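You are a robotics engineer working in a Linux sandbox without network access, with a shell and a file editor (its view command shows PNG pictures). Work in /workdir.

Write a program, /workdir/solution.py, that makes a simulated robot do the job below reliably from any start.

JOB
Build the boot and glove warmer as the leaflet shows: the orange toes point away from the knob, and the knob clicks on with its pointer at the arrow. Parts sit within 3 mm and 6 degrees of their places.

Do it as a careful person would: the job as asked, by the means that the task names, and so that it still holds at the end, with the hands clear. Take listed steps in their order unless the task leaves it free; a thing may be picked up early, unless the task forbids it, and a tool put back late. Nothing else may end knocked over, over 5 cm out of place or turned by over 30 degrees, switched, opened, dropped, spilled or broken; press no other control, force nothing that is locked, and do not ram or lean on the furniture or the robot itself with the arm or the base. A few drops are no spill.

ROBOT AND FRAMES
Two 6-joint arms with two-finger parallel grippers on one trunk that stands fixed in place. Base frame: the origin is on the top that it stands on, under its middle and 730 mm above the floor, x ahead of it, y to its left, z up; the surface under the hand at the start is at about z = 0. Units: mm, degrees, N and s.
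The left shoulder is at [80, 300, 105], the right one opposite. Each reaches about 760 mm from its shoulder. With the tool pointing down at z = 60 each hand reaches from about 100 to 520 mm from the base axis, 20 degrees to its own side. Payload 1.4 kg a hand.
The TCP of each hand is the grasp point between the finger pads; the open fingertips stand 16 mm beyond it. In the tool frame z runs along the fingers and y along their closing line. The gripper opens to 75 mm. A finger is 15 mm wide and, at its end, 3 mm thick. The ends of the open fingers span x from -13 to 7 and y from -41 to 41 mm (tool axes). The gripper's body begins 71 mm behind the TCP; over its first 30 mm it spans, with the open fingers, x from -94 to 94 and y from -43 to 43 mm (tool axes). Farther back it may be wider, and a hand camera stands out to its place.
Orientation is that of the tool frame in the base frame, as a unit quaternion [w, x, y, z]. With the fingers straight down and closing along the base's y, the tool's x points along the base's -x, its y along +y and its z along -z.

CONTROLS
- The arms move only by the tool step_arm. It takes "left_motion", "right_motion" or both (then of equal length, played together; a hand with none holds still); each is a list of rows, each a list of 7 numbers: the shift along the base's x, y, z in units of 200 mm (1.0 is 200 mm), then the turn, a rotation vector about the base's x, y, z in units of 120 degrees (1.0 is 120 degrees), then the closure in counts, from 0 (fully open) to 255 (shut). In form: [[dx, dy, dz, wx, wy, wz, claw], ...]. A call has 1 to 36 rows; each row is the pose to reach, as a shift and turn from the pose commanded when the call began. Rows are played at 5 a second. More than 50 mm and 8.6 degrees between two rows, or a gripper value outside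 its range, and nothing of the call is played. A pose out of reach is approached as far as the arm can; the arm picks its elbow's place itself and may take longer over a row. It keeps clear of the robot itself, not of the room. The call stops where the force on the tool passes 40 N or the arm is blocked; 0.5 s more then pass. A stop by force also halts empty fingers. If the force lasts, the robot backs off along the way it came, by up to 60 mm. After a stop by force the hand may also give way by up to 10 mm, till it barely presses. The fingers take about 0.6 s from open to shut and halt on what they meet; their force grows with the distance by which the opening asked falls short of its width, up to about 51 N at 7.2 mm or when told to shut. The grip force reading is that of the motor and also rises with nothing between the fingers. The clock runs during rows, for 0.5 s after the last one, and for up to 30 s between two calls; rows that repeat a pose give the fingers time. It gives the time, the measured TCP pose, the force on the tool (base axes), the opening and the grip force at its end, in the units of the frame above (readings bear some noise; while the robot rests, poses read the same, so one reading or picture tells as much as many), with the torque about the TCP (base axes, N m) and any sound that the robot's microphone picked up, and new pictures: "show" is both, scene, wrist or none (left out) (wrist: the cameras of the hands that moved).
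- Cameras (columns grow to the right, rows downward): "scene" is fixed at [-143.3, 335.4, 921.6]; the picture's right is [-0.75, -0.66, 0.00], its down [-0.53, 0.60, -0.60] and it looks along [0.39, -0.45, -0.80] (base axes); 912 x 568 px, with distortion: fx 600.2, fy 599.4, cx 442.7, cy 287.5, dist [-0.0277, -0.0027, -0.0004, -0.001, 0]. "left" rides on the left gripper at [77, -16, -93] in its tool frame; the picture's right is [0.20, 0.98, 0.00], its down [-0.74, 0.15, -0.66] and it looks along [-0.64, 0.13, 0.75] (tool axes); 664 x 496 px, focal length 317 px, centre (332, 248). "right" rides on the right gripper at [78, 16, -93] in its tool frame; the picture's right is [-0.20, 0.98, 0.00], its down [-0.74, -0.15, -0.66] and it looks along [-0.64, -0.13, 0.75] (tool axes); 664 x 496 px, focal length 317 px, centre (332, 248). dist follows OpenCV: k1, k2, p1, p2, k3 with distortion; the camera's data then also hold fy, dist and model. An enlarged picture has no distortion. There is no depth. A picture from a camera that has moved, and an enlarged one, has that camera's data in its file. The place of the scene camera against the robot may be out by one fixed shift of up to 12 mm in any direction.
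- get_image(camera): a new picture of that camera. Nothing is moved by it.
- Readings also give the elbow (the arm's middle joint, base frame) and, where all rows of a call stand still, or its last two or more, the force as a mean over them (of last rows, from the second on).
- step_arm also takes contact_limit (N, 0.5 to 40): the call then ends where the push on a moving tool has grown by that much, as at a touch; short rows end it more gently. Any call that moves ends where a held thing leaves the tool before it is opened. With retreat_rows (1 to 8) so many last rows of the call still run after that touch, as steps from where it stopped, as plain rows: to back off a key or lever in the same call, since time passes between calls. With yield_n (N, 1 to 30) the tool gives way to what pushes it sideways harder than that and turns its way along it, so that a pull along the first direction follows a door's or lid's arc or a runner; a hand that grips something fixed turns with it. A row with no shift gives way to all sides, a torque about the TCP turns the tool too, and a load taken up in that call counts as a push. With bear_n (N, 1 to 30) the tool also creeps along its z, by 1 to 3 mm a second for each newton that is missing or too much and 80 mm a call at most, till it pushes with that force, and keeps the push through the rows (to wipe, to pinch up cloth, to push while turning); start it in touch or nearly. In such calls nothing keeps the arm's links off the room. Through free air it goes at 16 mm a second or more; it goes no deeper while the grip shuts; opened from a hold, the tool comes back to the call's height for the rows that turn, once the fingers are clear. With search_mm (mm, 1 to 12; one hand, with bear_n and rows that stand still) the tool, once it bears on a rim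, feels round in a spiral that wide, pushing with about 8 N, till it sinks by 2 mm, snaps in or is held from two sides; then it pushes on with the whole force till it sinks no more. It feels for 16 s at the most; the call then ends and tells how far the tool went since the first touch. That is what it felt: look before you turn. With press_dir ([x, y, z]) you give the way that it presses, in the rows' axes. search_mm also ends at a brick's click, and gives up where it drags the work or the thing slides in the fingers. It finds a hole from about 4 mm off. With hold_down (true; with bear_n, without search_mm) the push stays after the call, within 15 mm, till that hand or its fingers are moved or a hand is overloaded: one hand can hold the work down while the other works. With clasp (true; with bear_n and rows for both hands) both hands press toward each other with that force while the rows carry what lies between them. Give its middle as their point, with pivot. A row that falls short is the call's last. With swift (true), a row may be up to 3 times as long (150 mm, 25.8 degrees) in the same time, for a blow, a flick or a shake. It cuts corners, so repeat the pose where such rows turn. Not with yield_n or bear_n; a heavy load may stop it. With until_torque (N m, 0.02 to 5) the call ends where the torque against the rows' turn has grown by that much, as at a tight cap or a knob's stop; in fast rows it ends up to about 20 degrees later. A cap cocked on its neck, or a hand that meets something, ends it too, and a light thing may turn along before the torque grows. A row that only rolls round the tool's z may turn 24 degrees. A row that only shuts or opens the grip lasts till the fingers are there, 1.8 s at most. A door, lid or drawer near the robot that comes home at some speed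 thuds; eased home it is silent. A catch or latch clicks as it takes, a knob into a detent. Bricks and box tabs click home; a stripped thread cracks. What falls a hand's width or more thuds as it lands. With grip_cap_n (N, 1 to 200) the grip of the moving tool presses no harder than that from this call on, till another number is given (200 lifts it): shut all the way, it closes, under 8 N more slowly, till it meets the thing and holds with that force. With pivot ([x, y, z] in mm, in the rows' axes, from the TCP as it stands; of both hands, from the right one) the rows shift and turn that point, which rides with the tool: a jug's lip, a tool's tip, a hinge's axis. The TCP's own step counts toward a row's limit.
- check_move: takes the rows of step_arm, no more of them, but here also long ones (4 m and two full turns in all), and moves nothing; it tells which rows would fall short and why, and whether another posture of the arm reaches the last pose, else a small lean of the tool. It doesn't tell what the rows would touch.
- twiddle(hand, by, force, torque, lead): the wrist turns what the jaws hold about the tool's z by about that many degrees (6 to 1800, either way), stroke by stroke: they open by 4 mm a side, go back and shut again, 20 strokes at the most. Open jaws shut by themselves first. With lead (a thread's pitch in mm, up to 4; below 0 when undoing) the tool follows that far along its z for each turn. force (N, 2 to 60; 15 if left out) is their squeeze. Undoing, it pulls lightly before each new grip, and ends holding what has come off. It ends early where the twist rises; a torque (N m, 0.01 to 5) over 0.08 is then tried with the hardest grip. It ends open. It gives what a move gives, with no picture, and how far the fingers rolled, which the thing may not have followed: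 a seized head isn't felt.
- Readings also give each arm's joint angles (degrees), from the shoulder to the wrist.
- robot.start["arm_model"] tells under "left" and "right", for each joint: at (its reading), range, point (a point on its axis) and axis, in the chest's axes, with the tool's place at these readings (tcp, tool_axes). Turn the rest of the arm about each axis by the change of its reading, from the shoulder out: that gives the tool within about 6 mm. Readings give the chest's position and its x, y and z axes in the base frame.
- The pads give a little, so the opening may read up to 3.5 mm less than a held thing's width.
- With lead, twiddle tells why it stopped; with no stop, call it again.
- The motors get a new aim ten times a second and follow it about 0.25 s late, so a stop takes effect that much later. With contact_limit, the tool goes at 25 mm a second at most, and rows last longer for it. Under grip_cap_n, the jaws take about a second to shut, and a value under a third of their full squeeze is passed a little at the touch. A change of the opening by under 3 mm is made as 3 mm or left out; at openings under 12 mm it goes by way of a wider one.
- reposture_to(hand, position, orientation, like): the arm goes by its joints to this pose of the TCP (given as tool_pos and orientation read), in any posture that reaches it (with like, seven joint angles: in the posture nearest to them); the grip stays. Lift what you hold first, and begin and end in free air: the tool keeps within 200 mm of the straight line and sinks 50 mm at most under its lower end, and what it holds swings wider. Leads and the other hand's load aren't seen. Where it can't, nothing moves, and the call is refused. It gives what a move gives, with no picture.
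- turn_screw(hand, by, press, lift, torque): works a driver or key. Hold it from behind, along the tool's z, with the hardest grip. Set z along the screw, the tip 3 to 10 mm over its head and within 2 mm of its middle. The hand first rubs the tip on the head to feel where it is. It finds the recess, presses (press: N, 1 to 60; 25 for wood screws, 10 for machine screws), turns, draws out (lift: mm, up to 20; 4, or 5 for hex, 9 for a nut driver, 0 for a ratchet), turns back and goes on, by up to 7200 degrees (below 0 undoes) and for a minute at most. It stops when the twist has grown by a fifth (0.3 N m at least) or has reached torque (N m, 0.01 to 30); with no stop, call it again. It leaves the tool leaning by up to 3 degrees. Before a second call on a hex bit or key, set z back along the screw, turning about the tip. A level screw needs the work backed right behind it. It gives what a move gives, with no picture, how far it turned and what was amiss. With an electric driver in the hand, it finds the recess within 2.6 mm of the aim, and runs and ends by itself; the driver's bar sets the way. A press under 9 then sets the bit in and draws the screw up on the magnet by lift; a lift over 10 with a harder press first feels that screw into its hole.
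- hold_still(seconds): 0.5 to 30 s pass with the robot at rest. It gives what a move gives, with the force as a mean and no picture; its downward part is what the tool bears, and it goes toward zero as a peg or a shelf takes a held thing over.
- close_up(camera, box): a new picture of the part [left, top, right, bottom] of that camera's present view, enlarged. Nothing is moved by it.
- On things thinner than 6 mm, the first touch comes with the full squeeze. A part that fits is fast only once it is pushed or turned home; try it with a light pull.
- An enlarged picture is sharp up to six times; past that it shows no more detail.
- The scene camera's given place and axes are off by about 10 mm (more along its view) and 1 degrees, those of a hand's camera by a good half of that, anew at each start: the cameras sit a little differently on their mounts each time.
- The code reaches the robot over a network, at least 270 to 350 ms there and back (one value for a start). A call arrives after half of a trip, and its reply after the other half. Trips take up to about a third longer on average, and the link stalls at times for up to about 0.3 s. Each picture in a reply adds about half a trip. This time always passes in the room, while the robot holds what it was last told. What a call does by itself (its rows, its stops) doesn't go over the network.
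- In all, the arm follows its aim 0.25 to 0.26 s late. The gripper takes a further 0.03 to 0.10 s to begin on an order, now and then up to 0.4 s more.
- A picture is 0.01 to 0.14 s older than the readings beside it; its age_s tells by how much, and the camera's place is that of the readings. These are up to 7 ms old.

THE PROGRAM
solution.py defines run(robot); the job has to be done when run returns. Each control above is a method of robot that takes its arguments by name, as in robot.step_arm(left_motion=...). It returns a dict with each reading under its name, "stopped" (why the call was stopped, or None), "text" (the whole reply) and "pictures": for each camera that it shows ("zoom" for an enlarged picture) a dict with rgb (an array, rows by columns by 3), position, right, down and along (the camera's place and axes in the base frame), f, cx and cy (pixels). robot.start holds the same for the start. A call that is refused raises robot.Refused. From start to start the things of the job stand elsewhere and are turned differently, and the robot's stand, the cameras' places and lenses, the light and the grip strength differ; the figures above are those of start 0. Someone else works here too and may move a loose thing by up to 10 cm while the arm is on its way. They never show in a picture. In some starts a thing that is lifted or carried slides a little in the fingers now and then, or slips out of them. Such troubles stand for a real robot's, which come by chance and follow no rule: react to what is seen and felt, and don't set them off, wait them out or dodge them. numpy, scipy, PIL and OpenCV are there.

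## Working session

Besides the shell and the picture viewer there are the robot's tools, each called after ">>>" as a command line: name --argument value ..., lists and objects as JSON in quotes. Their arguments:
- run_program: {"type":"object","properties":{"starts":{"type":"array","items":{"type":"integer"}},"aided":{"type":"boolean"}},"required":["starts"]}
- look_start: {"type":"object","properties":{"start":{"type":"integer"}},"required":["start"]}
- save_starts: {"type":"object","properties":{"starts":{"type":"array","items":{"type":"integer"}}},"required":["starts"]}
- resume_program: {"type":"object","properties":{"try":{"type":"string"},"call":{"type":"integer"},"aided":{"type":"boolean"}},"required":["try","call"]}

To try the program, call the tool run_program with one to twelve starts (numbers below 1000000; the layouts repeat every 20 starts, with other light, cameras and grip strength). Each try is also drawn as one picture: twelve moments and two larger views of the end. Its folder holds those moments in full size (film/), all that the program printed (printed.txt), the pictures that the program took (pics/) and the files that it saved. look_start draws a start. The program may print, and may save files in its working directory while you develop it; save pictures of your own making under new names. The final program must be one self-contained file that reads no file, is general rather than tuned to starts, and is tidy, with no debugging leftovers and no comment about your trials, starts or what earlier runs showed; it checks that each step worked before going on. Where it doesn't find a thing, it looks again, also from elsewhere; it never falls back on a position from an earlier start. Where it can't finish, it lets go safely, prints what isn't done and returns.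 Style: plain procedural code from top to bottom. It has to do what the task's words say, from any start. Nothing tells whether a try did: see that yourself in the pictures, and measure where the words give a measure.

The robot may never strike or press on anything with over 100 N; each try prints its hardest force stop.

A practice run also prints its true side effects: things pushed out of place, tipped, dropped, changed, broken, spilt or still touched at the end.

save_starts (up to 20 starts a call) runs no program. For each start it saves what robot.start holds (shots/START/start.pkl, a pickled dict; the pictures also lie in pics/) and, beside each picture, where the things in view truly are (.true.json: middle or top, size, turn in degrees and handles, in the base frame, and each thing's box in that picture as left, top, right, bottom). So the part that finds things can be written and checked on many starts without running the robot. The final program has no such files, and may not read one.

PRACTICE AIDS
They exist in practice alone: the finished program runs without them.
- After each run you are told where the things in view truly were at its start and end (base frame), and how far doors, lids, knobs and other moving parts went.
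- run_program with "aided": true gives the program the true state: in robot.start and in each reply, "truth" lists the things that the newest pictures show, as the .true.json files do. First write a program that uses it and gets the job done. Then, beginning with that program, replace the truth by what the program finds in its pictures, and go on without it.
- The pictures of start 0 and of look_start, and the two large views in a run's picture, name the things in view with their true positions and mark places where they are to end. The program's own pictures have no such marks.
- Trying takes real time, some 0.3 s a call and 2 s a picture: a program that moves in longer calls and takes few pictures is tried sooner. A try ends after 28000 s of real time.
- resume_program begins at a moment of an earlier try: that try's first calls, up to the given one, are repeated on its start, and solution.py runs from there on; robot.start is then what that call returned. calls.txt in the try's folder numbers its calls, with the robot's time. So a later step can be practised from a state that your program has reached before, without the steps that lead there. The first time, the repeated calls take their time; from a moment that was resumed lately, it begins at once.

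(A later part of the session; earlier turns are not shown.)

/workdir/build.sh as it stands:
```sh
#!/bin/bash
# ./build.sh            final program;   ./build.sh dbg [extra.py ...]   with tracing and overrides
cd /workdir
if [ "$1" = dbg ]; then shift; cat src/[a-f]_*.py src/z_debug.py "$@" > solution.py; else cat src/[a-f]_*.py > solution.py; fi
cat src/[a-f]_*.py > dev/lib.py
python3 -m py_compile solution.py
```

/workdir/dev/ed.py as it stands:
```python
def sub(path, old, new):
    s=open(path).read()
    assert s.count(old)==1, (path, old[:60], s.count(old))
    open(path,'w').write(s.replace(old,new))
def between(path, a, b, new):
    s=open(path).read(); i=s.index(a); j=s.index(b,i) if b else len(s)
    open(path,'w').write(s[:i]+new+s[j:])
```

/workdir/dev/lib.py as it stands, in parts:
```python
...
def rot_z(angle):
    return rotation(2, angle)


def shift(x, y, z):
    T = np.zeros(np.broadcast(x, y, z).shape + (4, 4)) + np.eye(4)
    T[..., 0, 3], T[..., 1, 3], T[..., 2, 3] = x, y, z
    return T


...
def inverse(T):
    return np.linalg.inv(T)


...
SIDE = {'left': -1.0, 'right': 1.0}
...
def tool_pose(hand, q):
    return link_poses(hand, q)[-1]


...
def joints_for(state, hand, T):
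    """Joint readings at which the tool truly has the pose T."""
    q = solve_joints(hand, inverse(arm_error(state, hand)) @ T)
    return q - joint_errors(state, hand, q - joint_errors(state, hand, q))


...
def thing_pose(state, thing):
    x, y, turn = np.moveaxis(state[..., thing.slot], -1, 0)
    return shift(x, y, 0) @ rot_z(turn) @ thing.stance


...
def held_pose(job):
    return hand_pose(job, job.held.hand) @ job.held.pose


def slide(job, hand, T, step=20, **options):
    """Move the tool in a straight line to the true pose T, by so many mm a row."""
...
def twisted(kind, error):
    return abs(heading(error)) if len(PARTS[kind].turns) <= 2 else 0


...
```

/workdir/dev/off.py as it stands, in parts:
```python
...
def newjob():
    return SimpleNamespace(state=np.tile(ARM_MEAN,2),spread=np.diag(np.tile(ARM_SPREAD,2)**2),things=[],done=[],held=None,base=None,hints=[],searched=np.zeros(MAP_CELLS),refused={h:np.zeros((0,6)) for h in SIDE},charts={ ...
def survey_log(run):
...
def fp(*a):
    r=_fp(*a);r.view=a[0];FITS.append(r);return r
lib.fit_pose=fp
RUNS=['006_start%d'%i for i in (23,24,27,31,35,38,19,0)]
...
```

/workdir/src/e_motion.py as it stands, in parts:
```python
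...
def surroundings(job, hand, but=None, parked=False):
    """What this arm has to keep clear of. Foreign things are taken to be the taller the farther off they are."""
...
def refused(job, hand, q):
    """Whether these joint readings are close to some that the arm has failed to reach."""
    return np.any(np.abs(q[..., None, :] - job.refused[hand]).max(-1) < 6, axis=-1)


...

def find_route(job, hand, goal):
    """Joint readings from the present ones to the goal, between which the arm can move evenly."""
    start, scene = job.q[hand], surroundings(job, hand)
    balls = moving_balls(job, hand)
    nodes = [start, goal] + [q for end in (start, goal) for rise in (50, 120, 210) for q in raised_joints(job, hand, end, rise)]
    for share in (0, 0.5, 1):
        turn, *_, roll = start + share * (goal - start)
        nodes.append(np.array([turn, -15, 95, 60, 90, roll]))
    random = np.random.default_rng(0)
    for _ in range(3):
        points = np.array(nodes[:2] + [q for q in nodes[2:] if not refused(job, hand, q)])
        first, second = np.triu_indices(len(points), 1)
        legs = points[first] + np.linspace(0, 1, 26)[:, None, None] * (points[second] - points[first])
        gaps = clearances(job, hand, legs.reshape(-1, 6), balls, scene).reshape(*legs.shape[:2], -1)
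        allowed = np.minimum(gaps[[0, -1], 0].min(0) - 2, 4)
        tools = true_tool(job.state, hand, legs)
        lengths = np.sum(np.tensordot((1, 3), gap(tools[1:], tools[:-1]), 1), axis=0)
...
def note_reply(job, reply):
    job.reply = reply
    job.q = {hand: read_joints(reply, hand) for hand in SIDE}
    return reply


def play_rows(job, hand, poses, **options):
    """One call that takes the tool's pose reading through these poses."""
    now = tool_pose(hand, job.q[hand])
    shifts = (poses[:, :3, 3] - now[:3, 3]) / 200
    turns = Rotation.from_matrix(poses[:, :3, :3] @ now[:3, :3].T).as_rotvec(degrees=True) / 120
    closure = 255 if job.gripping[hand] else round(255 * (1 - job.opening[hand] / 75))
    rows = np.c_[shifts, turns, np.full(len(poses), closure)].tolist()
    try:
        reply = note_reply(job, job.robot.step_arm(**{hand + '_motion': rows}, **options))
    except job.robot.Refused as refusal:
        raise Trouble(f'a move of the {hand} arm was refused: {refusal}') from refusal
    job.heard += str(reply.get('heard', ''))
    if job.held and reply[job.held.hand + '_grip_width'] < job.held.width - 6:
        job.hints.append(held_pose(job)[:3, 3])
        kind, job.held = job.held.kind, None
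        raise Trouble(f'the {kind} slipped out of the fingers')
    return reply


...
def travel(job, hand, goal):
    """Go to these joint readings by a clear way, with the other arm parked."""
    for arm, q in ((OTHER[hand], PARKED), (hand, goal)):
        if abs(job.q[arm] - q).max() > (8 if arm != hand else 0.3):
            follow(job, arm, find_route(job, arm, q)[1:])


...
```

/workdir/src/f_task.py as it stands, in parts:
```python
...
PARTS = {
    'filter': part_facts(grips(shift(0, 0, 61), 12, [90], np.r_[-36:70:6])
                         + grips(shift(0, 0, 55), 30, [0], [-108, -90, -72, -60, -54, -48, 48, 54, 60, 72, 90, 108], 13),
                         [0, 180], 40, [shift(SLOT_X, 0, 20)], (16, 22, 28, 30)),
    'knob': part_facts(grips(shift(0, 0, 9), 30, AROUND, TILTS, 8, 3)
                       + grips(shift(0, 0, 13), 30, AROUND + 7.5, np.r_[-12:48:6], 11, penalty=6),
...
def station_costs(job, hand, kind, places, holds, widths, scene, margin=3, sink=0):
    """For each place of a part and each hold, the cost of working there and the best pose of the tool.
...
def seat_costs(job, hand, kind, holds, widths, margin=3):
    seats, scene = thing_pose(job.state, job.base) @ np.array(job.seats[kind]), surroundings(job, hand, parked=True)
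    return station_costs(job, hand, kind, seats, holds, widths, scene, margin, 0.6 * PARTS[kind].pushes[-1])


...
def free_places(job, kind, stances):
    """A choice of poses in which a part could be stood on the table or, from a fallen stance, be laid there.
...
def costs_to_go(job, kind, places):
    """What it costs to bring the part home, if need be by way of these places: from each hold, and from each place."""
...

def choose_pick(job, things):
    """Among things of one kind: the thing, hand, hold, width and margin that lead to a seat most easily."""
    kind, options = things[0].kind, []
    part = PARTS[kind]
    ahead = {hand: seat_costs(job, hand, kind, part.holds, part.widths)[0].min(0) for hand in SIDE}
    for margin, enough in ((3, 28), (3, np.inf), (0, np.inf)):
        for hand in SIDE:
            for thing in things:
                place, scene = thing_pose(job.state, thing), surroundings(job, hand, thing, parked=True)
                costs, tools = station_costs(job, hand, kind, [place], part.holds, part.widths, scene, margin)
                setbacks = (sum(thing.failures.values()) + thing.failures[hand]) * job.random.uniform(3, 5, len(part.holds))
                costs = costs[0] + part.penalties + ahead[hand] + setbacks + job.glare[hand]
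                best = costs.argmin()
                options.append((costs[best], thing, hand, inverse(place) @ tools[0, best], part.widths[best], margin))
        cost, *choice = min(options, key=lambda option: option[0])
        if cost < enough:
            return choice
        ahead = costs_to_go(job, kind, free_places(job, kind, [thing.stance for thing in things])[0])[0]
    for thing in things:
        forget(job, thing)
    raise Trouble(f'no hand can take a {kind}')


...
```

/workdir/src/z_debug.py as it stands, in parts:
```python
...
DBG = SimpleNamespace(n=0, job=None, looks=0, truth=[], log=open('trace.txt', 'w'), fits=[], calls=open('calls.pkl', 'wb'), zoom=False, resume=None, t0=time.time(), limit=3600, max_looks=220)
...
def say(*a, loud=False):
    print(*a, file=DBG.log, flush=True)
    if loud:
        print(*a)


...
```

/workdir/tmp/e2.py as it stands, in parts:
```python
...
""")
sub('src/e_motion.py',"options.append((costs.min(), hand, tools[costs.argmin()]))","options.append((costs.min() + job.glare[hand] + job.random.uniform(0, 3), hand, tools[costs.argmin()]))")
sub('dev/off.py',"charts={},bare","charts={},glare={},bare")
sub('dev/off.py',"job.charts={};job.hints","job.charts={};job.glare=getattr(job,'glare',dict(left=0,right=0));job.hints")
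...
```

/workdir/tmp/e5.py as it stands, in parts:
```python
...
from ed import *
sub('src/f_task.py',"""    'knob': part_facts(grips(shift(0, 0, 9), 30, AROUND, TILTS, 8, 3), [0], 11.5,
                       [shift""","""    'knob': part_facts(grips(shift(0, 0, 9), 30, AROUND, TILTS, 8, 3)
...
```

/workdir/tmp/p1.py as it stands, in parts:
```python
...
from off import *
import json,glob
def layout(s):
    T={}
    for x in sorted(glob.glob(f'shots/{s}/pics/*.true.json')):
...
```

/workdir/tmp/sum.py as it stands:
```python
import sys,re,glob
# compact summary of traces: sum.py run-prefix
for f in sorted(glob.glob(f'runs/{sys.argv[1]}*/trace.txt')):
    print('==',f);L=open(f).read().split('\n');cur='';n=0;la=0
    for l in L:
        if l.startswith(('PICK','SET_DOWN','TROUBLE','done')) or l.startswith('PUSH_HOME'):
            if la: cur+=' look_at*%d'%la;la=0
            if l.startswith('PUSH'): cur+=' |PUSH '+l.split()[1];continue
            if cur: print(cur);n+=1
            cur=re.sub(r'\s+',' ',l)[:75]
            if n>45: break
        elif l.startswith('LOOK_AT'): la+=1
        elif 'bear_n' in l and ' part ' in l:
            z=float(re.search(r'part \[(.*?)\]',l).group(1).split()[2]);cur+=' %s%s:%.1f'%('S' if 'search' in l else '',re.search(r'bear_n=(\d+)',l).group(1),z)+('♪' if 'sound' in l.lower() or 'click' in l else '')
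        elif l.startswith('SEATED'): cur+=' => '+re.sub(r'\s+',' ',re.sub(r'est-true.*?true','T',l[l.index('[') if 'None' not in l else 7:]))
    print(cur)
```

```bash
cd /workdir && cat > tmp/e6.py <<'EOF'
import sys;sys.path.insert(0,'dev')
from ed import *
f='src/e_motion.py'
sub(f,"""    for share in (0, 0.5, 1):
        turn, *_, roll = start + share * (goal - start)
        nodes.append(np.array([turn, -15, 95, 60, 90, roll]))
""","""    nodes += [overhead(q) for q in np.linspace(start, goal, 3)]
""")
sub(f,"""def find_route(job""",'''def overhead(q):
    """Joint readings that hold the hand high above the table, with the arm and the hand turned as at q."""
    return np.array([q[0], -15, 95, 60, 90, q[5]])


def find_route(job''')
between(f,"def play_rows(job","    except job.robot.Refused",'''def motion(job, hand, poses):
    """The argument of a call that takes the tool's pose reading through these poses."""
    now = tool_pose(hand, job.q[hand])
    shifts = (poses[:, :3, 3] - now[:3, 3]) / 200
    turns = Rotation.from_matrix(poses[:, :3, :3] @ now[:3, :3].T).as_rotvec(degrees=True) / 120
    closure = 255 if job.gripping[hand] else round(255 * (1 - job.opening[hand] / 75))
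    return {hand + '_motion': np.c_[shifts, turns, np.full(len(poses), closure)].tolist()}


def permitted(job, hand, tool):
    """Ask the robot whether it will let the arm come down to a pose near its own body, with the other arm parked."""
    travel(job, hand, job.q[hand])
    descent = joints_for(job.state, hand, shift(0, 0, [30, 15, 0]) @ tool)
    corners = [job.q[hand], overhead(job.q[hand]), overhead(descent[0]), descent[0]]
    way = np.vstack([np.linspace(a, b, 10, endpoint=False) for a, b in zip(corners, corners[1:])] + [descent])
    short = job.robot.check_move(**motion(job, hand, tool_pose(hand, way))).get(f'{hand} hand would fall short', '')
    if str(len(way)) not in str(short).split('(')[0]:
        return True
    job.refused[hand] = np.vstack([job.refused[hand], descent[-1]])
    return False


def play_rows(job, hand, poses, **options):
    try:
        reply = note_reply(job, job.robot.step_arm(**motion(job, hand, poses), **options))
''')
f='src/f_task.py'
between(f,"def choose_pick(job","    for thing in things:\n        forget",'''def best_pick(job, things, ahead, margin):
    """The least cost of taking one of these things, with the thing, hand, hold and width that it takes."""
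    kind, options = things[0].kind, []
    part = PARTS[kind]
    for hand in SIDE:
        for thing in things:
            place, scene = thing_pose(job.state, thing), surroundings(job, hand, thing, parked=True)
            costs, tools = station_costs(job, hand, kind, [place], part.holds, part.widths, scene, margin)
            setbacks = (sum(thing.failures.values()) + thing.failures[hand]) * job.random.uniform(3, 5, len(part.holds))
            costs = costs[0] + part.penalties + ahead[hand] + setbacks + job.glare[hand]
            best = costs.argmin()
            options.append((costs[best], thing, hand, inverse(place) @ tools[0, best], part.widths[best]))
    return min(options, key=lambda option: option[0])


def choose_pick(job, things):
    """Among things of one kind, the pick that leads to a seat most easily: directly, by way of the table, or tightly."""
    kind = things[0].kind
    direct = {hand: seat_costs(job, hand, kind, PARTS[kind].holds, PARTS[kind].widths)[0].min(0) for hand in SIDE}
    cost, *choice = best_pick(job, things, direct, 3)
    if cost < 28:
        return *choice, 3
    ahead = costs_to_go(job, kind, free_places(job, kind, [thing.stance for thing in things])[0])[0]
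    cost, *choice = best_pick(job, things, ahead, 3)
    if cost < np.inf:
        return *choice, 3
    for _ in range(40):
        cost, thing, hand, hold, width = best_pick(job, things, ahead, 0)
        if cost == np.inf:
            break
        if permitted(job, hand, thing_pose(job.state, thing) @ hold):
            return thing, hand, hold, width, 0
    job.refused = {hand: np.zeros((0, 6)) for hand in SIDE}
''')
sub('tmp/p1.py',"import json,glob\n","import json,glob\nlib.permitted=lambda *a:True\n")
sub('dev/off.py',"charts={},glare={},bare","charts={},glare=dict(left=0,right=0),bare")
sub('src/z_debug.py',"            return r\n        return call","            else:\n                say('  c%d' % DBG.n, name, r['text'][:200])\n            return r\n        return call")
EOF
python3 tmp/e6.py; ./build.sh dbg; export OMP_NUM_THREADS=1; python3 tmp/p2.py 12 7 & python3 tmp/p2.py 9 3; wait
```

```text
9 [ 255. -100.    0.]  fL24 kR6 sL12 sL18 sL48 sR-18 gL42 gR24 lR24 lR42 bR42x bR0> bR48 6s
12 [ 255. -200.    0.]  bL30> kR0!(7s)> fR6 kR0 sR12 sR12 sL18 sR18 gR30 gR36 lR42 bR42 bR0> bR48 15s
3 [ 205. -350.    0.]  fR18 kR-12 sR6 sR6 sR6 sR18 gL42 gR18 lR30 lR36 bR12> bR48 bR24> bR48 10s
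7 [205. 200.   0.]  kL-12!(6s)> fL12 kL12 sL12 sL6 sR24 sL24 gR36 gL24 lL30 lL30 bL0> bL48 bR-6> bL48 13s
```

```bash
cd /workdir && cat > tmp/x1.py <<'EOF'

import os
START = int(os.getcwd().split('start')[-1].split('/')[0].split('_')[0])
_push_home2 = push_home
DBG.twisted = set()
def push_home(job, seat):
    ok = _push_home2(job, seat)
    held = job.held
    if ok and START in (62,) and held.kind in ('boot nozzle', 'knob') and held.kind not in DBG.twisted:
        DBG.twisted.add(held.kind)
        say('TROUBLE artificial twist')
        slide(job, held.hand, held_pose(job) @ rot_z(9) @ inverse(held.pose))
    return ok
EOF
./build.sh dbg tmp/x1.py; rm -f runs/010*/look*.pkl runs/009*/look*.pkl; df -h /workdir | tail -1
```

```text
/dev/vda        252G  4.6G   77G   6% /
```

>>> run_program --starts '[62,63,69,92,74,77]' --aided true

```text
start 62: the program ran to its end; ended at 834 s after 461 calls; force stops 0; side effects: none; picture: runs/019_start62/film.png
truly, at the start (base frame, mm): short tube middle [404.0, 294.0, 44.0], turned 81.0 degrees; short tube middle [217.0, 679.0, 44.0], turned -66.0 degrees; short tube middle [411.0, -25.0, 44.0], turned -18.0 degrees; short tube middle [149.0, 16.0, 44.0], turned 116.0 degrees; long tube middle [403.0, 390.0, 59.0], turned 35.0 degrees; glove nozzle middle [137.0, 764.0, 32.0], turned 75.0 degrees; long tube middle [294.0, 54.0, 59.0], turned 125.0 degrees; boot nozzle middle [313.0, -113.0, 28.0], turned 89.0 degrees; glove nozzle middle [399.0, 142.0, 32.0], turned 47.0 degrees; air filter middle [82.0, 436.0, 36.0], turned 11.0 degrees; timer knob middle [175.0, 99.0, 9.0], turned 175.0 degrees; warmer base middle [255.0, 300.0, 39.0], turned -90.0 degrees; leaflet middle [587.0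, 265.0, 133.0], turned -81.0 degrees; snow boot box middle [401.0, -295.0, 60.0], turned -88.0 degrees; filter rest middle [82.0, 436.0, 9.0], turned 11.0 degrees
truly, at the end (base frame, mm): short tube middle [219.0, 397.0, 104.0], turned -128.0 degrees; short tube middle [298.0, 245.0, 104.0], turned -158.0 degrees; short tube middle [219.0, 203.0, 104.0], turned 27.0 degrees; short tube middle [297.0, 355.0, 104.0], turned -154.0 degrees; long tube middle [298.0, 354.0, 189.0], turned 79.0 degrees; boot nozzle middle [313.0, 245.0, 258.0], turned -90.0 degrees; glove nozzle middle [220.0, 203.0, 162.0], turned -30.0 degrees; long tube middle [298.0, 245.0, 189.0], turned 155.0 degrees; boot nozzle middle [313.0, 354.0, 258.0], turned -91.0 degrees; glove nozzle middle [220.0, 397.0, 162.0], turned 78.0 degrees; air filter middle [251.0, 301.0, 51.0], turned -90.0 degrees; timer knob middle [209.0, 300.0, 69.0], turned -93.0 degrees; filter rest middle [82.0, 436.0, 9.0], turned 11.0 degrees
The warmer is built.
done 12 calls 461 looks 131 real 1042 s cpu 60

start 63: the program ran to its end; ended at 769 s after 419 calls; force stops 0; side effects: none; picture: runs/019_start63/film.png
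truly, at the start (base frame, mm): short tube middle [350.0, -448.0, 44.0], turned -160.0 degrees; short tube middle [342.0, -280.0, 44.0], turned -111.0 degrees; short tube middle [340.0, -535.0, 44.0], turned 26.0 degrees; short tube middle [119.0, -566.0, 44.0], turned 6.0 degrees; long tube middle [367.0, -127.0, 59.0], turned -10.0 degrees; boot nozzle middle [35.0, -106.0, 28.0], turned -148.0 degrees; glove nozzle middle [93.0, -22.0, 32.0], turned 91.0 degrees; long tube middle [191.0, -708.0, 59.0], turned -167.0 degrees; boot nozzle middle [103.0, -759.0, 28.0], turned -2.0 degrees; glove nozzle middle [242.0, -554.0, 32.0], turned -132.0 degrees; air filter middle [275.0, -151.0, 36.0], turned -1.0 degrees; timer knob middle [281.0, -669.0, 9.0], turned 72.0 degrees; work glove box middle [350.0, 245.0, 40.0], turned -92.0 degrees; leaflet middle [545.0, -276.0, 133.0], turned -91.0 degrees; warmer base middle [205.0, -350.0, 39.0], turned -90.0 degrees; filter rest middle [275.0, -151.0, 9.0], turned -1.0 degrees
truly, at the end (base frame, mm): short tube middle [169.0, -253.0, 104.0], turned -96.0 degrees; short tube middle [248.0, -295.0, 104.0], turned 86.0 degrees; short tube middle [247.0, -405.0, 104.0], turned 50.0 degrees; long tube middle [248.0, -406.0, 189.0], turned -74.0 degrees; boot nozzle middle [263.0, -406.0, 258.0], turned -89.0 degrees; glove nozzle middle [169.0, -253.0, 162.0], turned -60.0 degrees; long tube middle [248.0, -295.0, 189.0], turned -92.0 degrees; boot nozzle middle [263.0, -294.0, 258.0], turned -89.0 degrees; glove nozzle middle [170.0, -447.0, 162.0], turned -72.0 degrees; warmer base middle [205.0, -350.0, 39.0], turned -90.0 degrees
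The warmer is built.
done 12 calls 419 looks 130 real 973 s cpu 65

start 69: the program ran to its end; ended at 942 s after 487 calls; force stops 0; side effects: none; picture: runs/019_start69/film.png
truly, at the start (base frame, mm): short tube middle [294.0, 239.0, 44.0], turned -127.0 degrees; short tube middle [319.0, 350.0, 44.0], turned 145.0 degrees; short tube middle [152.0, -318.0, 44.0], turned 53.0 degrees; short tube middle [95.0, -80.0, 44.0], turned -131.0 degrees; long tube middle [428.0, -36.0, 59.0], turned -179.0 degrees; boot nozzle middle [10.0, 180.0, 28.0], turned 68.0 degrees; glove nozzle middle [396.0, 84.0, 32.0], turned -164.0 degrees; long tube middle [142.0, -445.0, 59.0], turned 135.0 degrees; boot nozzle middle [260.0, -474.0, 28.0], turned 82.0 degrees; glove nozzle middle [354.0, -526.0, 32.0], turned 106.0 degrees; air filter middle [229.0, 89.0, 36.0], turned -35.0 degrees; timer knob middle [369.0, -432.0, 9.0], turned 42.0 degrees; work glove box middle [400.0, 495.0, 40.0], turned -92.0 degrees; warmer base middle [255.0, -100.0, 39.0], turned -90.0 degrees; filter rest middle [229.0, 89.0, 9.0], turned -35.0 degrees; leaflet middle [578.0, 25.0, 133.0], turned -88.0 degrees
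truly, at the end (base frame, mm): short tube middle [219.0, 3.0, 104.0], turned -175.0 degrees; short tube middle [207.0, -191.0, 104.0], turned 13.0 degrees; short tube middle [294.0, -43.0, 104.0], turned 30.0 degrees; short tube middle [288.0, -153.0, 104.0], turned -179.0 degrees; long tube middle [288.0, -153.0, 189.0], turned -151.0 degrees; boot nozzle middle [309.0, -45.0, 258.0], turned -94.0 degrees; glove nozzle middle [219.0, 3.0, 162.0], turned 163.0 degrees; long tube middle [294.0, -43.0, 189.0], turned 177.0 degrees; boot nozzle middle [303.0, -154.0, 258.0], turned -93.0 degrees; glove nozzle middle [208.0, -191.0, 162.0], turned -136.0 degrees; air filter middle [245.0, -96.0, 51.0], turned -93.0 degrees; timer knob middle [203.0, -93.0, 69.0], turned -94.0 degrees; snow boot box middle [400.0, -695.0, 60.0], turned -88.0 degrees
boot nozzle: the boot nozzle slipped out of the fingers
The warmer is built.
done 12 calls 487 looks 122 real 1285 s cpu 66

start 92: the program ran to its end; ended at 402 s after 240 calls; force stops 0; side effects: none; picture: runs/019_start92/film.png
truly, at the start (base frame, mm): short tube middle [261.0, 126.0, 44.0], turned 31.0 degrees; short tube middle [156.0, 64.0, 44.0], turned -172.0 degrees; short tube middle [385.0, -581.0, 44.0], turned -166.0 degrees; short tube middle [287.0, -526.0, 44.0], turned 110.0 degrees; boot nozzle middle [393.0, -110.0, 28.0], turned 77.0 degrees; glove nozzle middle [53.0, 151.0, 32.0], turned 88.0 degrees; long tube middle [433.0, -281.0, 59.0], turned -13.0 degrees; boot nozzle middle [51.0, -461.0, 28.0], turned 72.0 degrees; glove nozzle middle [172.0, -459.0, 32.0], turned -48.0 degrees; air filter middle [99.0, -75.0, 36.0], turned 5.0 degrees; timer knob middle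 [136.0, -375.0, 9.0], turned 156.0 degrees; work glove box middle [400.0, 395.0, 40.0], turned -92.0 degrees; leaflet middle [590.0, -329.0, 133.0], turned -85.0 degrees; warmer base middle [255.0, -200.0, 39.0], turned -90.0 degrees; flower pot middle [680.0, 420.0, 60.0], turned -90.0 degrees; filter rest middle [99.0, -75.0, 9.0], turned 5.0 degrees
truly, at the end (base frame, mm): short tube middle [261.0, 126.0, 44.0], turned 31.0 degrees; short tube middle [156.0, 64.0, 44.0], turned -172.0 degrees; short tube middle [385.0, -581.0, 44.0], turned -166.0 degrees; short tube middle [287.0, -526.0, 44.0], turned 110.0 degrees; long tube middle [276.0, 5.0, 59.0], turned -142.0 degrees; boot nozzle middle [428.0, 115.0, 28.0], turned -29.0 degrees; glove nozzle middle [53.0, 151.0, 32.0], turned 88.0 degrees; long tube middle [433.0, -281.0, 59.0], turned -13.0 degrees; boot nozzle middle [51.0, -461.0, 28.0], turned 72.0 degrees; glove nozzle middle [172.0, -459.0, 32.0], turned -48.0 degrees; air filter middle [251.0, -200.0, 52.0], turned 90.0 degrees; snow boot box middle [400.0, -795.0, 60.0], turned -88.0 degrees
filter: no hand can take a knob
knob: no hand can take a knob
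knob: no hand can take a knob
knob: no hand can take a knob
knob: no hand can take a knob
knob: no hand can take a knob
knob: no hand can take a knob
knob: no hand can take a knob
knob: no hand can take a knob
knob: the right arm was held up on its way
Stopped: a knob could not be fitted
Not fitted: 1 x knob, 4 x short tube, 2 x glove nozzle, 2 x long tube, 2 x boot nozzle
done 1 calls 240 looks 43 real 471 s cpu 106

start 74: the program ran to its end; ended at 825 s after 424 calls; force stops 0; side effects: none; picture: runs/019_start74/film.png
truly, at the start (base frame, mm): short tube middle [412.0, 118.0, 44.0], turned -83.0 degrees; short tube middle [450.0, 204.0, 44.0], turned -144.0 degrees; short tube middle [191.0, -338.0, 44.0], turned 46.0 degrees; short tube middle [116.0, 44.0, 44.0], turned 36.0 degrees; long tube middle [188.0, 400.0, 59.0], turned -70.0 degrees; boot nozzle middle [449.0, 321.0, 28.0], turned -158.0 degrees; glove nozzle middle [153.0, 488.0, 32.0], turned 72.0 degrees; long tube middle [259.0, -121.0, 59.0], turned 41.0 degrees; boot nozzle middle [273.0, -257.0, 28.0], turned -71.0 degrees; glove nozzle middle [112.0, -90.0, 32.0], turned -99.0 degrees; air filter middle [229.0, 303.0, 36.0], turned 33.0 degrees; timer knob middle [158.0, -240.0, 9.0], turned 65.0 degrees; filter rest middle [229.0, 303.0, 9.0], turned 33.0 degrees; snow boot box middle [400.0, -495.0, 60.0], turned -88.0 degrees; warmer base middle [255.0, 100.0, 39.0], turned -90.0 degrees; leaflet middle [615.0, 29.0, 133.0], turned -93.0 degrees
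truly, at the end (base frame, mm): short tube middle [298.0, 155.0, 104.0], turned -38.0 degrees; short tube middle [219.0, 197.0, 104.0], turned -54.0 degrees; short tube middle [297.0, 45.0, 104.0], turned 165.0 degrees; short tube middle [219.0, 2.0, 104.0], turned -39.0 degrees; long tube middle [298.0, 155.0, 189.0], turned -175.0 degrees; boot nozzle middle [313.0, 154.0, 258.0], turned -91.0 degrees; glove nozzle middle [218.0, 197.0, 162.0], turned -108.0 degrees; long tube middle [297.0, 45.0, 189.0], turned 56.0 degrees; boot nozzle middle [312.0, 45.0, 258.0], turned -91.0 degrees; glove nozzle middle [219.0, 2.0, 162.0], turned -70.0 degrees; air filter middle [251.0, 100.0, 52.0], turned -90.0 degrees; timer knob middle [209.0, 100.0, 69.0], turned -89.0 degrees; work glove box middle [400.0, 695.0, 40.0], turned -92.0 degrees; snow boot box middle [400.0, -495.0, 60.0], turned -88.0 degrees; filter rest middle [228.0, 304.0, 9.0], turned 34.0 degrees
The warmer is built.
done 12 calls 424 looks 116 real 975 s cpu 64

start 77: the program ran to its end; ended at 904 s after 464 calls; force stops 0; side effects: none; picture: runs/019_start77/film.png
truly, at the start (base frame, mm): short tube middle [453.0, 258.0, 44.0], turned 21.0 degrees; short tube middle [148.0, 471.0, 44.0], turned 129.0 degrees; short tube middle [407.0, -57.0, 44.0], turned -45.0 degrees; short tube middle [188.0, -205.0, 44.0], turned -146.0 degrees; long tube middle [406.0, 84.0, 59.0], turned -121.0 degrees; boot nozzle middle [321.0, 318.0, 28.0], turned -43.0 degrees; glove nozzle middle [414.0, 376.0, 32.0], turned -95.0 degrees; long tube middle [193.0, -115.0, 59.0], turned 160.0 degrees; boot nozzle middle [86.0, 110.0, 28.0], turned 105.0 degrees; glove nozzle middle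 [358.0, -301.0, 32.0], turned -120.0 degrees; air filter middle [206.0, 294.0, 36.0], turned 14.0 degrees; timer knob middle [82.0, -57.0, 9.0], turned -174.0 degrees; snow boot box middle [400.0, -495.0, 60.0], turned -88.0 degrees; filter rest middle [206.0, 294.0, 9.0], turned 14.0 degrees; warmer base middle [255.0, 100.0, 39.0], turned -90.0 degrees; leaflet middle [594.0, -13.0, 133.0], turned -95.0 degrees
truly, at the end (base frame, mm): short tube middle [298.0, 45.0, 104.0], turned -69.0 degrees; short tube middle [297.0, 155.0, 104.0], turned 25.0 degrees; short tube middle [219.0, 3.0, 104.0], turned -90.0 degrees; short tube middle [220.0, 197.0, 104.0], turned -101.0 degrees; long tube middle [298.0, 155.0, 189.0], turned -76.0 degrees; boot nozzle middle [313.0, 155.0, 258.0], turned -90.0 degrees; glove nozzle middle [220.0, 197.0, 162.0], turned 175.0 degrees; long tube middle [298.0, 46.0, 189.0], turned -170.0 degrees; boot nozzle middle [313.0, 46.0, 258.0], turned -90.0 degrees; glove nozzle middle [219.0, 3.0, 162.0], turned -61.0 degrees; air filter middle [251.0, 99.0, 51.0], turned -90.0 degrees; timer knob middle [209.0, 100.0, 69.0], turned -89.0 degrees; work glove box middle [400.0, 695.0, 40.0], turned -92.0 degrees; snow boot box middle [400.0, -495.0, 60.0], turned -88.0 degrees
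The warmer is built.
done 12 calls 464 looks 132 real 1072 s cpu 81
```

```bash
cd /workdir; python3 tmp/sum.py 019_start62 | cut -c1-260; python3 tmp/sum.py 019_start69 | cut -c1-220; grep "^   base" runs/019_start69/trace.txt | awk '{print $0}' | sed 's/.*true \[/[/' | uniq -c
```

```text
== runs/019_start62/trace.txt
 look_at*1
PICK c31 filter left at [ 79.1 433.7 282. ] tilt 0 |PUSH c42 16:19.5 1:19.9 => [-0.2 -0. -0.4 0.1 -0.2 0. ] 1.00/35 T [251.0, 301.0, 51.0] yaw -90.0 tilt 0
PICK c59 knob left at [173.1 96.7 444. ] tilt 18 |PUSH c70 16:59.0 22:58.2 1:59.0
TROUBLE artificial twist => [-0.3 0.2 0.9 0. -0. -3.8] 0.96/26 T [209.0, 300.0, 69.0] yaw -93.0 tilt 0
PICK c88 short tube left at [148. 13.6 -0. ] tilt 6 |PUSH c100 => [ 0.5 -0.2 0.3 -0.1 -0.2 1.5] 1.00/87 T [297.0, 355.0, 104.0] yaw -154.0 tilt 0
PICK c116 short tube left at [212.4 679.8 0. ] tilt 12 |PUSH c130 => [ 0.1 0.5 0.1 0.1 -0. -3.2] 0.89/79 T [297.0, 245.0, 104.0] yaw -156.0 tilt 0
PICK c144 short tube right at [410.4 -27. -0. ] tilt 30 |PUSH c160 => [ 0.5 0.2 -0.2 -0.2 0.5 3.5] 0.83/84 T [219.0, 204.0, 104.0] yaw 27.0 tilt 0
PICK c178 short tube left at [403.3 294.3 -0. ] tilt 0 |PUSH c194 => [ 0.2 -0.6 0.1 0.1 0. -0.3] 0.99/87 T [219.0, 397.0, 104.0] yaw -129.0 tilt 0
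PICK c209 glove nozzle left at [133.5 764.3 0. ] tilt 30 |PUSH c220 => [ 0. -0.2 0.2 0.5 -0.5 -0.2] 0.77/46 T [220.0, 203.0, 162.0] yaw -30.0 tilt 0
PICK c234 glove nozzle left at [398.8 141.8 0. ] tilt 24 |PUSH c244 => [-0.2 -0.3 0.9 0.2 -1.4 0.2] 0.83/48 T [220.0, 397.0, 162.0] yaw 78.0 tilt 0
PICK c257 long tube left at [294.7 52.3 0. ] tilt 30 |PUSH c270 => [ 0.1 -0.4 -0.1 0.1 0.2 0.5] 0.89/94 T [297.0, 244.0, 189.0] yaw 155.0 tilt 0
PICK c290 long tube left at [402. 389.7 -0. ] tilt 36 |PUSH c303 => [-0.1 -0. 0. 0. 0. -0.2] 0.86/85 T [298.0, 354.0, 189.0] yaw 79.0 tilt 0
PICK c320 boot nozzle left at [258.1 507.6 159.5] tilt 0
SET_DOWN c331 [161.4 -36.8 0. ] 2:-0.4
PICK c348 boot nozzle left at [161.4 -36.7 290.9] tilt 42 |PUSH c360
TROUBLE artificial twist => [ 0.3 0. -0.2 -0.1 0.5 8.3] 0.99/157 T [313.0, 247.0, 258.0] yaw -82.0 tilt 0 => [ 0.2 0.9 -0.9 -0.4 0.3 8.2] 1.00/171 T [313.0, 247.0, 258.0] yaw -82.0 tilt 0 => [ 0.2 0.8 -0.7 -0.6 0.3 7.7] 0.96/165 T [313.0, 247.0, 258.0] yaw -82
PICK c383 boot nozzle left at [296.3 244.6 7.9] tilt 42 |PUSH c394 => [-0.2 -0.1 0. -0.2 0.3 0.5] 0.96/153 T [313.0, 245.0, 258.0] yaw -90.0 tilt 0
PICK c400 boot nozzle right at [ 329.6 -114.6 178.7] tilt 6
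SET_DOWN c414 [128.2 -99.9 0. ] 2:-0.0
PICK c425 boot nozzle left at [128.3 -98.9 279.6] tilt 42 |PUSH c443 => [-0.3 -0.1 0.1 -0. 0.3 -0.5] 0.99/159 T [313.0, 354.0, 258.0] yaw -91.0 tilt 0
done 12 calls 461 looks 131 real 1042 s cpu 60
== runs/019_start69/trace.txt
 look_at*2
PICK c35 filter left at [239.4 88.3 414.6] tilt 24 |PUSH c49 16:31.5 22:19.4 1:19.8 => [ 0.2 -0.1 0.6 0.5 0.2 0.2] 1.00/32 T [251.0, -101.0, 51.0] yaw -90.0 tilt 0
PICK c75 knob right at [ 380.5 -435.3 1028.1] tilt 6 |PUSH c89 8:69.7 S12:63.6 16:60.0 22:59.2 1:59.5 => [-0.1 -0.1 0.9 0.1 -0.2 -1.3] 0.89/24 T [209.0, -100.0, 69.0] yaw -91.0 tilt 0
PICK c112 short tube left at [304.1 239.5 0. ] tilt 12 |PUSH c126 => [-0. -0. -0.5 0.3 -0.2 0.5] 0.95/82 T [219.0, -3.0, 104.0] yaw -172.0 tilt 0
PICK c141 short tube right at [106.6 -80.5 0. ] tilt 12 |PUSH c155 => [ 0.2 0.1 -0.4 0.1 -0.3 -0.4] 0.94/83 T [298.0, -155.0, 104.0] yaw -177.0 tilt 0
PICK c171 short tube left at [330.4 350.2 0. ] tilt 48 |PUSH c185 8:74.5 10:73.7 16:69.3 1:63.6 10:65.6 16:64.0 1:64.4 10:65.1 16:63.5 1:63.8 10:63.2 16:61.0 1:61.2 => [ 0.2 -0.5 -0.4 0.4 -0. -0.3] 0.91/68 T [207.0, -191
PICK c239 short tube right at [ 163.2 -320.4 -0. ] tilt -18 |PUSH c255 => [-0.6 -0.3 -0.2 0. -0.2 0. ] 1.00/83 T [293.0, -43.0, 104.0] yaw 30.0 tilt 0
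PICK c272 glove nozzle left at [406.8 83.4 -0. ] tilt 42 |PUSH c288 => [-0. -0.1 0.3 0.1 -0.6 -0.1] 0.86/50 T [219.0, 3.0, 162.0] yaw 163.0 tilt 0
PICK c304 glove nozzle right at [ 365.9 -528.7 -0. ] tilt 42 |PUSH c319 => [ 0.3 -0. -0.1 -0.3 -0.3 -0.2] 0.77/46 T [208.0, -191.0, 162.0] yaw -136.0 tilt 0
PICK c335 long tube right at [ 152.8 -446.8 -0.1] tilt 30 |PUSH c349 => [ 0.3 0.2 -0. 0.1 -0.1 0.4] 0.87/104 T [294.0, -43.0, 189.0] yaw 177.0 tilt 0
PICK c364 long tube left at [439.3 -36.7 0. ] tilt 66 |PUSH c377 8:130.2 => [-0.1 -0. -0. -0. 0. 0.8] 1.00/61 T [288.0, -153.0, 189.0] yaw -151.0 tilt 0
PICK c394 boot nozzle right at [ 286. -478.3 171.2] tilt 0
SET_DOWN c410 [ 374.6 -452.4 0. ]
TROUBLE c412 the boot nozzle slipped out of the fingers look_at*1
PICK c415 boot nozzle right at [ 320.9 -399.6 104.9] tilt 42 STANCE [-0.8 0 |PUSH c429 => [ 0.1 -0.2 -0.1 -0.2 -0.1 -0.3] 0.99/70 T [303.0, -154.0, 258.0] yaw -93.0 tilt 0
PICK c442 boot nozzle left at [ 34.4 174.2 158.5] tilt -18
PICK c448 boot nozzle right at [ 36.5 140.9 165.2] tilt 72 STANCE [-0.8 0.  |PUSH c465 => [-0. -0.2 -0.1 -0.2 0.2 -0.3] 0.98/52 T [309.0, -45.0, 258.0] yaw -94.0 tilt 0
done 12 calls 487 looks 122 real 1285 s cpu 66
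     28 [255.0, -100.0, 39.0] yaw -90.0 tilt 0
      4    base [ 266.7 -100.8  360. ] 
      2 [255.0, -100.0, 39.0] yaw -90.0 tilt 0
      1 [252.0, -98.0, 39.0] yaw -92.0 tilt 0
      1 [250.0, -97.0, 39.0] yaw -92.0 tilt 0
     57 [248.0, -96.0, 39.0] yaw -93.0 tilt 0
```

```bash
cd /workdir && grep "THING knob\|THING base\|TROUBLE\|^PICK" runs/019_start92/trace.txt | cut -c1-120; grep check_move runs/019_start92/trace.txt | head -16 | cut -c1-200
```

```text
THING base [ 252.1 -200.4    0.1] 
THING knob [ 132.8 -375.6   66.3] 
PICK c33 boot nozzle left at [ 405.6 -113.8  166.4] tilt 30
TROUBLE c74 no hand can take a knob
PICK c87 knob right at [ 131.9 -375.4   -0. ] tilt -6 TIGHT
PICK c90 filter right at [ 95.  -74.8 274.6] tilt 0
TROUBLE c118 no hand can take a knob
PICK c132 knob right at [ 131.5 -375.8   -0. ] tilt -6 TIGHT
TROUBLE c137 no hand can take a knob
TROUBLE c150 no hand can take a knob
TROUBLE c163 no hand can take a knob
TROUBLE c175 no hand can take a knob
TROUBLE c187 no hand can take a knob
TROUBLE c198 no hand can take a knob
TROUBLE c211 no hand can take a knob
PICK c223 knob right at [ 132.  -375.8    0. ] tilt -6 TIGHT
PICK c226 knob right at [ 131.9 -375.8   66.3] tilt -18 TIGHT
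TROUBLE c237 the right arm was held up on its way
  c64 check_move right hand would fall short: row 31, 32, 33 (row 31: the arm would meet the robot's body; short by 11.0 mm and 1.0 degrees; no clear posture reaches the last pose from here)
  c65 check_move right hand would fall short: row 31, 32, 33 (row 31: the arm would meet the robot's body; short by 18.0 mm and 2.0 degrees; no clear posture reaches the last pose from here)
  c66 check_move right hand would fall short: row 31, 32, 33 (row 31: the arm would meet the robot's body; short by 15.0 mm and 2.0 degrees; no clear posture reaches the last pose from here)
  c67 check_move right hand would fall short: row 31, 32, 33 (row 31: the arm would meet the robot's body; short by 17.0 mm and 2.0 degrees; no clear posture reaches the last pose from here)
  c68 check_move right hand would fall short: row 31, 32, 33 (row 31: the arm would meet the robot's body; short by 11.0 mm and 1.0 degrees; no clear posture reaches the last pose from here)
  c69 check_move right hand would fall short: row 31, 32, 33 (row 31: the arm would meet the robot's body; short by 11.0 mm and 2.0 degrees; no clear posture reaches the last pose from here)
  c70 check_move right hand would fall short: row 31, 32, 33 (row 31: the arm would meet the robot's body; short by 14.0 mm and 2.0 degrees; no clear posture reaches the last pose from here; it does w
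  c71 check_move right hand would fall short: row 31, 32, 33 (row 31: the arm would meet the robot's body; short by 20.0 mm and 2.0 degrees; no clear posture reaches the last pose from here)
  c72 check_move right hand would fall short: row 31, 32, 33 (row 31: the arm would meet the robot's body; short by 16.0 mm and 2.0 degrees; no clear posture reaches the last pose from here)
  c73 check_move right hand would fall short: row 31, 32, 33 (row 31: the arm would meet the robot's body; short by 7.0 mm and 1.0 degrees; no clear posture reaches the last pose from here; it does wi
  c74 check_move right hand would fall short: row 31, 32, 33 (row 31: the arm would meet the robot's body; short by 8.0 mm and 2.0 degrees; no clear posture reaches the last pose from here; it does wi
  c77 check_move right hand would fall short: row 31, 32, 33 (row 31: the arm would meet the robot's body; short by 14.0 mm and 2.0 degrees; no clear posture reaches the last pose from here)
  c78 check_move right hand would fall short: row 31, 32, 33 (row 31: the arm would meet the robot's body; short by 14.0 mm and 2.0 degrees; no clear posture reaches the last pose from here)
  c79 check_move right hand would fall short: row 31, 32, 33 (row 31: the arm would meet the robot's body; short by 17.0 mm and 2.0 degrees; no clear posture reaches the last pose from here)
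  c80 check_move right hand would fall short: row 31, 32, 33 (row 31: the arm would meet the robot's body; short by 19.0 mm and 2.0 degrees; no clear posture reaches the last pose from here)
  c81 check_move right hand would fall short: row 31, 32, 33 (row 31: the arm would meet the robot's body; short by 11.0 mm and 1.0 degrees; no clear posture reaches the last pose from here)
```

```bash
cd /workdir && awk '/PUSH_HOME c185/{c=1} c==1' runs/019_start69/trace.txt | head -56 | grep -v "^   base" | cut -c1-215
```

```text
PUSH_HOME c185 short tube [-36. -97.  60.]
  c186 t393.2 l n14 [281.4  63.1 265.2] part [  1.3 142.3 223.2] F [ 0.7  0.6 -0.9] w 40.3   
  c187 t395.9 l n9 [ 230.5 -193.4  265.1] part [-35.8 -93.5 216. ] F [ 0.1  1.3 -1.5] w 40.3   
  c188 t397.6 l n4 [ 228.7 -198.7  141.6] part [-37.3 -98.4  92.5] F [ 3.1 -7.2  1.7] w 40.0   
  c189 t398.7 l n1 [ 228.9 -198.7  140.7] part [-37.1 -98.3  91.6] F [ 0.5 -2.1  0.3] w 40.0   
 LOOK 51 0.3s seen ['ba', 'sh', 'gl', 'bo', 'lo'] shares 0.99/84 0.95/186 0.99/69 1.00/26 0.97/72 0.92/60 play [ 0.05 -0.02 -0.01  0.03 -0.03 -0.01] unsure []
   held slip [-0.7  0.  -0.5 -0.1 -0.4  0.1] in base [-38.3 -97.5  92.1] axis [ 0.2 -0.5] head -135.3 est-true [10.3 -1.6  0. ] true [218.0, -197.0, 136.0] yaw 13.0 tilt 1
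  c190 t400.3 l n1 [ 230.2 -197.7  134. ] part [-36.3 -97.2  84.9] F [ 1.2 -3.2  0.5] w 40.0   
  c191 t401.3 l n1 [ 230.1 -197.7  133.8] part [-36.4 -97.2  84.7] F [-0.3 -0.7  0. ] w 40.0   
 LOOK 52 0.3s seen ['ba', 'sh', 'gl', 'bo', 'lo'] shares 0.98/83 0.92/162 0.99/73 0.96/25 0.93/71 0.92/58 play [ 0.19 -0.01 -0.    0.03 -0.05 -0.01] unsure []
   held slip [-0.7  0.1 -0.5 -0.1 -0.3  0.1] in base [-38.2 -97.7  84.6] axis [0.1 0.2] head -135.0 est-true [10.4 -1.4 -0.5] true [218.0, -197.0, 129.0] yaw 13.0 tilt 0
  c192 t403.1 l n2 [ 230.4 -197.7  133. ] part [-36.  -97.2  83.9] F [-0.4  2.2 -0.6] w 40.0   
  c193 t404.2 l n1 [ 230.4 -197.8  132. ] part [-35.9 -97.4  82.9] F [ 0.4 -0.9  0.9] w 40.0   
  c194 t405.3 l n1 [ 230.  -196.4  129.2] part [-36.5 -95.5  80. ] F [-0.2  2.3 -1.1] w 40.0   
  c195 t406.5 l n1 [ 230.2 -199.3  130. ] part [-36.1 -98.9  80.8] F [-1.5  5.  -2.5] w 40.0   
  c196 t407.6 l n1 [ 230.8 -197.9  130.7] part [-35.6 -97.2  81.5] F [-0.4  1.1 -0.8] w 40.0   
  c197 t409.1 l n3 [ 230.7 -198.6  124.2] part [-35.8 -98.1  75. ] F [-0.4 -0.7  0.7] w 40.0   
  c198 t411.8 l n9 [ 229.9 -198.1  123.6] part [-36.4 -98.5  74.5] F [-0.7  2.5  6.2] w 40.0 bear_n=8  
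  c199 t414.3 l n8 [ 229.7 -198.6  122.8] part [-36.1 -99.7  73.7] F [-2.4  3.8  9.1] w 40.0 bear_n=10  
  c200 t416.8 l n8 [ 233.3 -205.2  118.3] part [ -31.3 -108.7   69.3] F [-2.4  4.7 10.1] w 40.0 bear_n=16  
  c201 t419.2 l n8 [ 233.4 -205.1  112.6] part [ -31.4 -107.8   63.6] F [-2.7  5.1  5.3] w 40.0 bear_n=1  
  c202 t420.3 l n1 [ 233.4 -205.   112.8] part [ -31.4 -107.7   63.8] F [-3.5  5.5  4.4] w 40.0   
  c203 t421.4 l n1 [ 233.4 -205.1  113.2] part [ -31.4 -107.5   64.2] F [-1.9  4.3  5.8] w 40.0   
  c204 t422.5 l n1 [ 233.5 -205.2  113.3] part [ -31.3 -107.5   64.2] F [-1.3  5.2  2.5] w 40.0   
  c205 t423.7 l n1 [ 233.5 -205.2  113.3] part [ -31.3 -107.5   64.2] F [-2.8  6.1  3. ] w 40.0   
  c206 t425.7 l n4 [ 228.7 -201.9  114.9] part [-43.6 -92.1  67.9] F [-2.1  3.8 -2.2] w 40.0   
  c207 t426.7 l n1 [ 228.8 -201.9  114.8] part [-43.5 -92.1  67.8] F [-1.8  3.6 -2. ] w 40.0   
 LOOK 54 0.3s seen ['ba', 'sh', 'gl', 'bo', 'lo'] shares 0.99/76 0.90/132 0.99/85 1.00/19 0.89/70 0.97/56 play [ 0.19  0.14 -0.11 -0.18 -0.28  0.03] unsure []
   held slip [-1.5  0.1 -1.3  0.1 11.3 -0.2] in base [-42.  -96.6  67.4] axis [ 6.2 -8.4] head -135.9 est-true [10.9 -3.  -0.4] true [217.0, -200.0, 111.0] yaw 13.0 tilt 10
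  c208 t428.5 l n2 [ 228.3 -203.9  114.4] part [-42.1 -96.6  67.2] F [-0.6 -0.9  3.9] w 40.0   
  c209 t431.0 l n8 [ 227.8 -203.5  112.9] part [-42.5 -96.9  65.6] F [-2.9  0.9  7.3] w 40.0 bear_n=10  
  c210 t433.5 l n8 [ 227.4 -203.   111.5] part [-42.4 -97.5  64. ] F [-2.6  4.5 10.6] w 40.0 bear_n=16  
  c211 t436.0 l n8 [ 227.6 -203.   111.9] part [-42.2 -97.4  64.4] F [-4.3  8.9  5. ] w 40.0 bear_n=1  
  c212 t437.1 l n1 [ 227.4 -203.1  112.1] part [-42.3 -97.2  64.7] F [-4.3  5.8  6.9] w 40.0   
  c213 t438.1 l n1 [ 227.4 -203.   112.4] part [-42.3 -97.1  65. ] F [-3.2  6.8  2.9] w 40.0   
  c214 t439.3 l n1 [ 227.5 -203.1  112.5] part [-42.2 -97.1  65.1] F [-3.3  7.1  2.3] w 40.0   
  c215 t440.5 l n1 [ 227.5 -203.   112.4] part [-42.2 -97.1  65. ] F [-3.4  6.9  3.6] w 40.0   
  c216 t442.4 l n4 [ 225.1 -201.4  113.9] part [-45.9 -93.4  66.9] F [-2.5  3.4 -2.8] w 40.0   
  c217 t443.5 l n1 [ 225.2 -201.4  113.8] part [-45.8 -93.4  66.9] F [-2.6  6.  -2.2] w 40.0   
 LOOK 56 0.4s seen ['ba', 'sh', 'bo', 'lo'] shares 0.95/74 0.86/126 0.89/129 1.00/91 0.94/15 0.91/70 0.96/68 play [ 0.03  0.    0.01  0.03 -0.08  0.06] unsure []
   held slip [-1.4  0.1 -1.2  0.1  9.6 -0.2] in base [-37.5 -96.6  66.8] axis [ 6.1 -7.2] head -134.0 est-true [11.  -2.9  0.2] true [214.0, -197.0, 110.0] yaw 13.0 tilt 9
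  c218 t445.4 l n2 [ 225.4 -200.8  114.1] part [-37.6 -96.8  66.6] F [-2.   0.2  1.1] w 40.0   
  c219 t447.9 l n8 [ 224.8 -200.4  112.7] part [-37.9 -97.   65.1] F [-2.4  2.4  5.5] w 40.0 bear_n=10  
  c220 t450.4 l n8 [ 224.6 -199.9  111.2] part [-37.7 -97.5  63.5] F [-5.3  6.5 11.5] w 40.0 bear_n=16  
  c221 t453.0 l n8 [ 224.8 -199.9  111.5] part [-37.5 -97.4  63.8] F [-5.3  7.9  5.6] w 40.0 bear_n=1  
  c222 t454.1 l n1 [ 224.9 -199.9  111.7] part [-37.4 -97.3  63.9] F [-5.   9.4  5.4] w 40.0   
  c223 t455.2 l n1 [ 224.8 -200.1  112. ] part [-37.6 -97.3  64.3] F [-5.2  9.4  4.2] w 40.0   
  c224 t456.3 l n1 [ 225.  -200.1  112.2] part [-37.5 -97.2  64.5] F [-4.7  6.9  2.6] w 40.0   
  c225 t457.4 l n1 [ 225.  -200.   112.5] part [-37.5 -97.1  64.9] F [-4.1  6.2  1.6] w 40.0   
  c226 t458.5 l n1 [ 225.  -200.   112.4] part [-37.5 -97.1  64.7] F [-4.3  6.6  2.9] w 40.0   
  c227 t460.4 l n4 [ 222.  -198.2  113.7] part [-41.9 -92.9  66.6] F [-3.7  6.5 -5.4] w 40.0   
  c228 t461.5 l n1 [ 222.1 -198.1  113.9] part [-41.8 -92.7  66.8] F [-2.7  4.1 -0.3] w 39.6   
```

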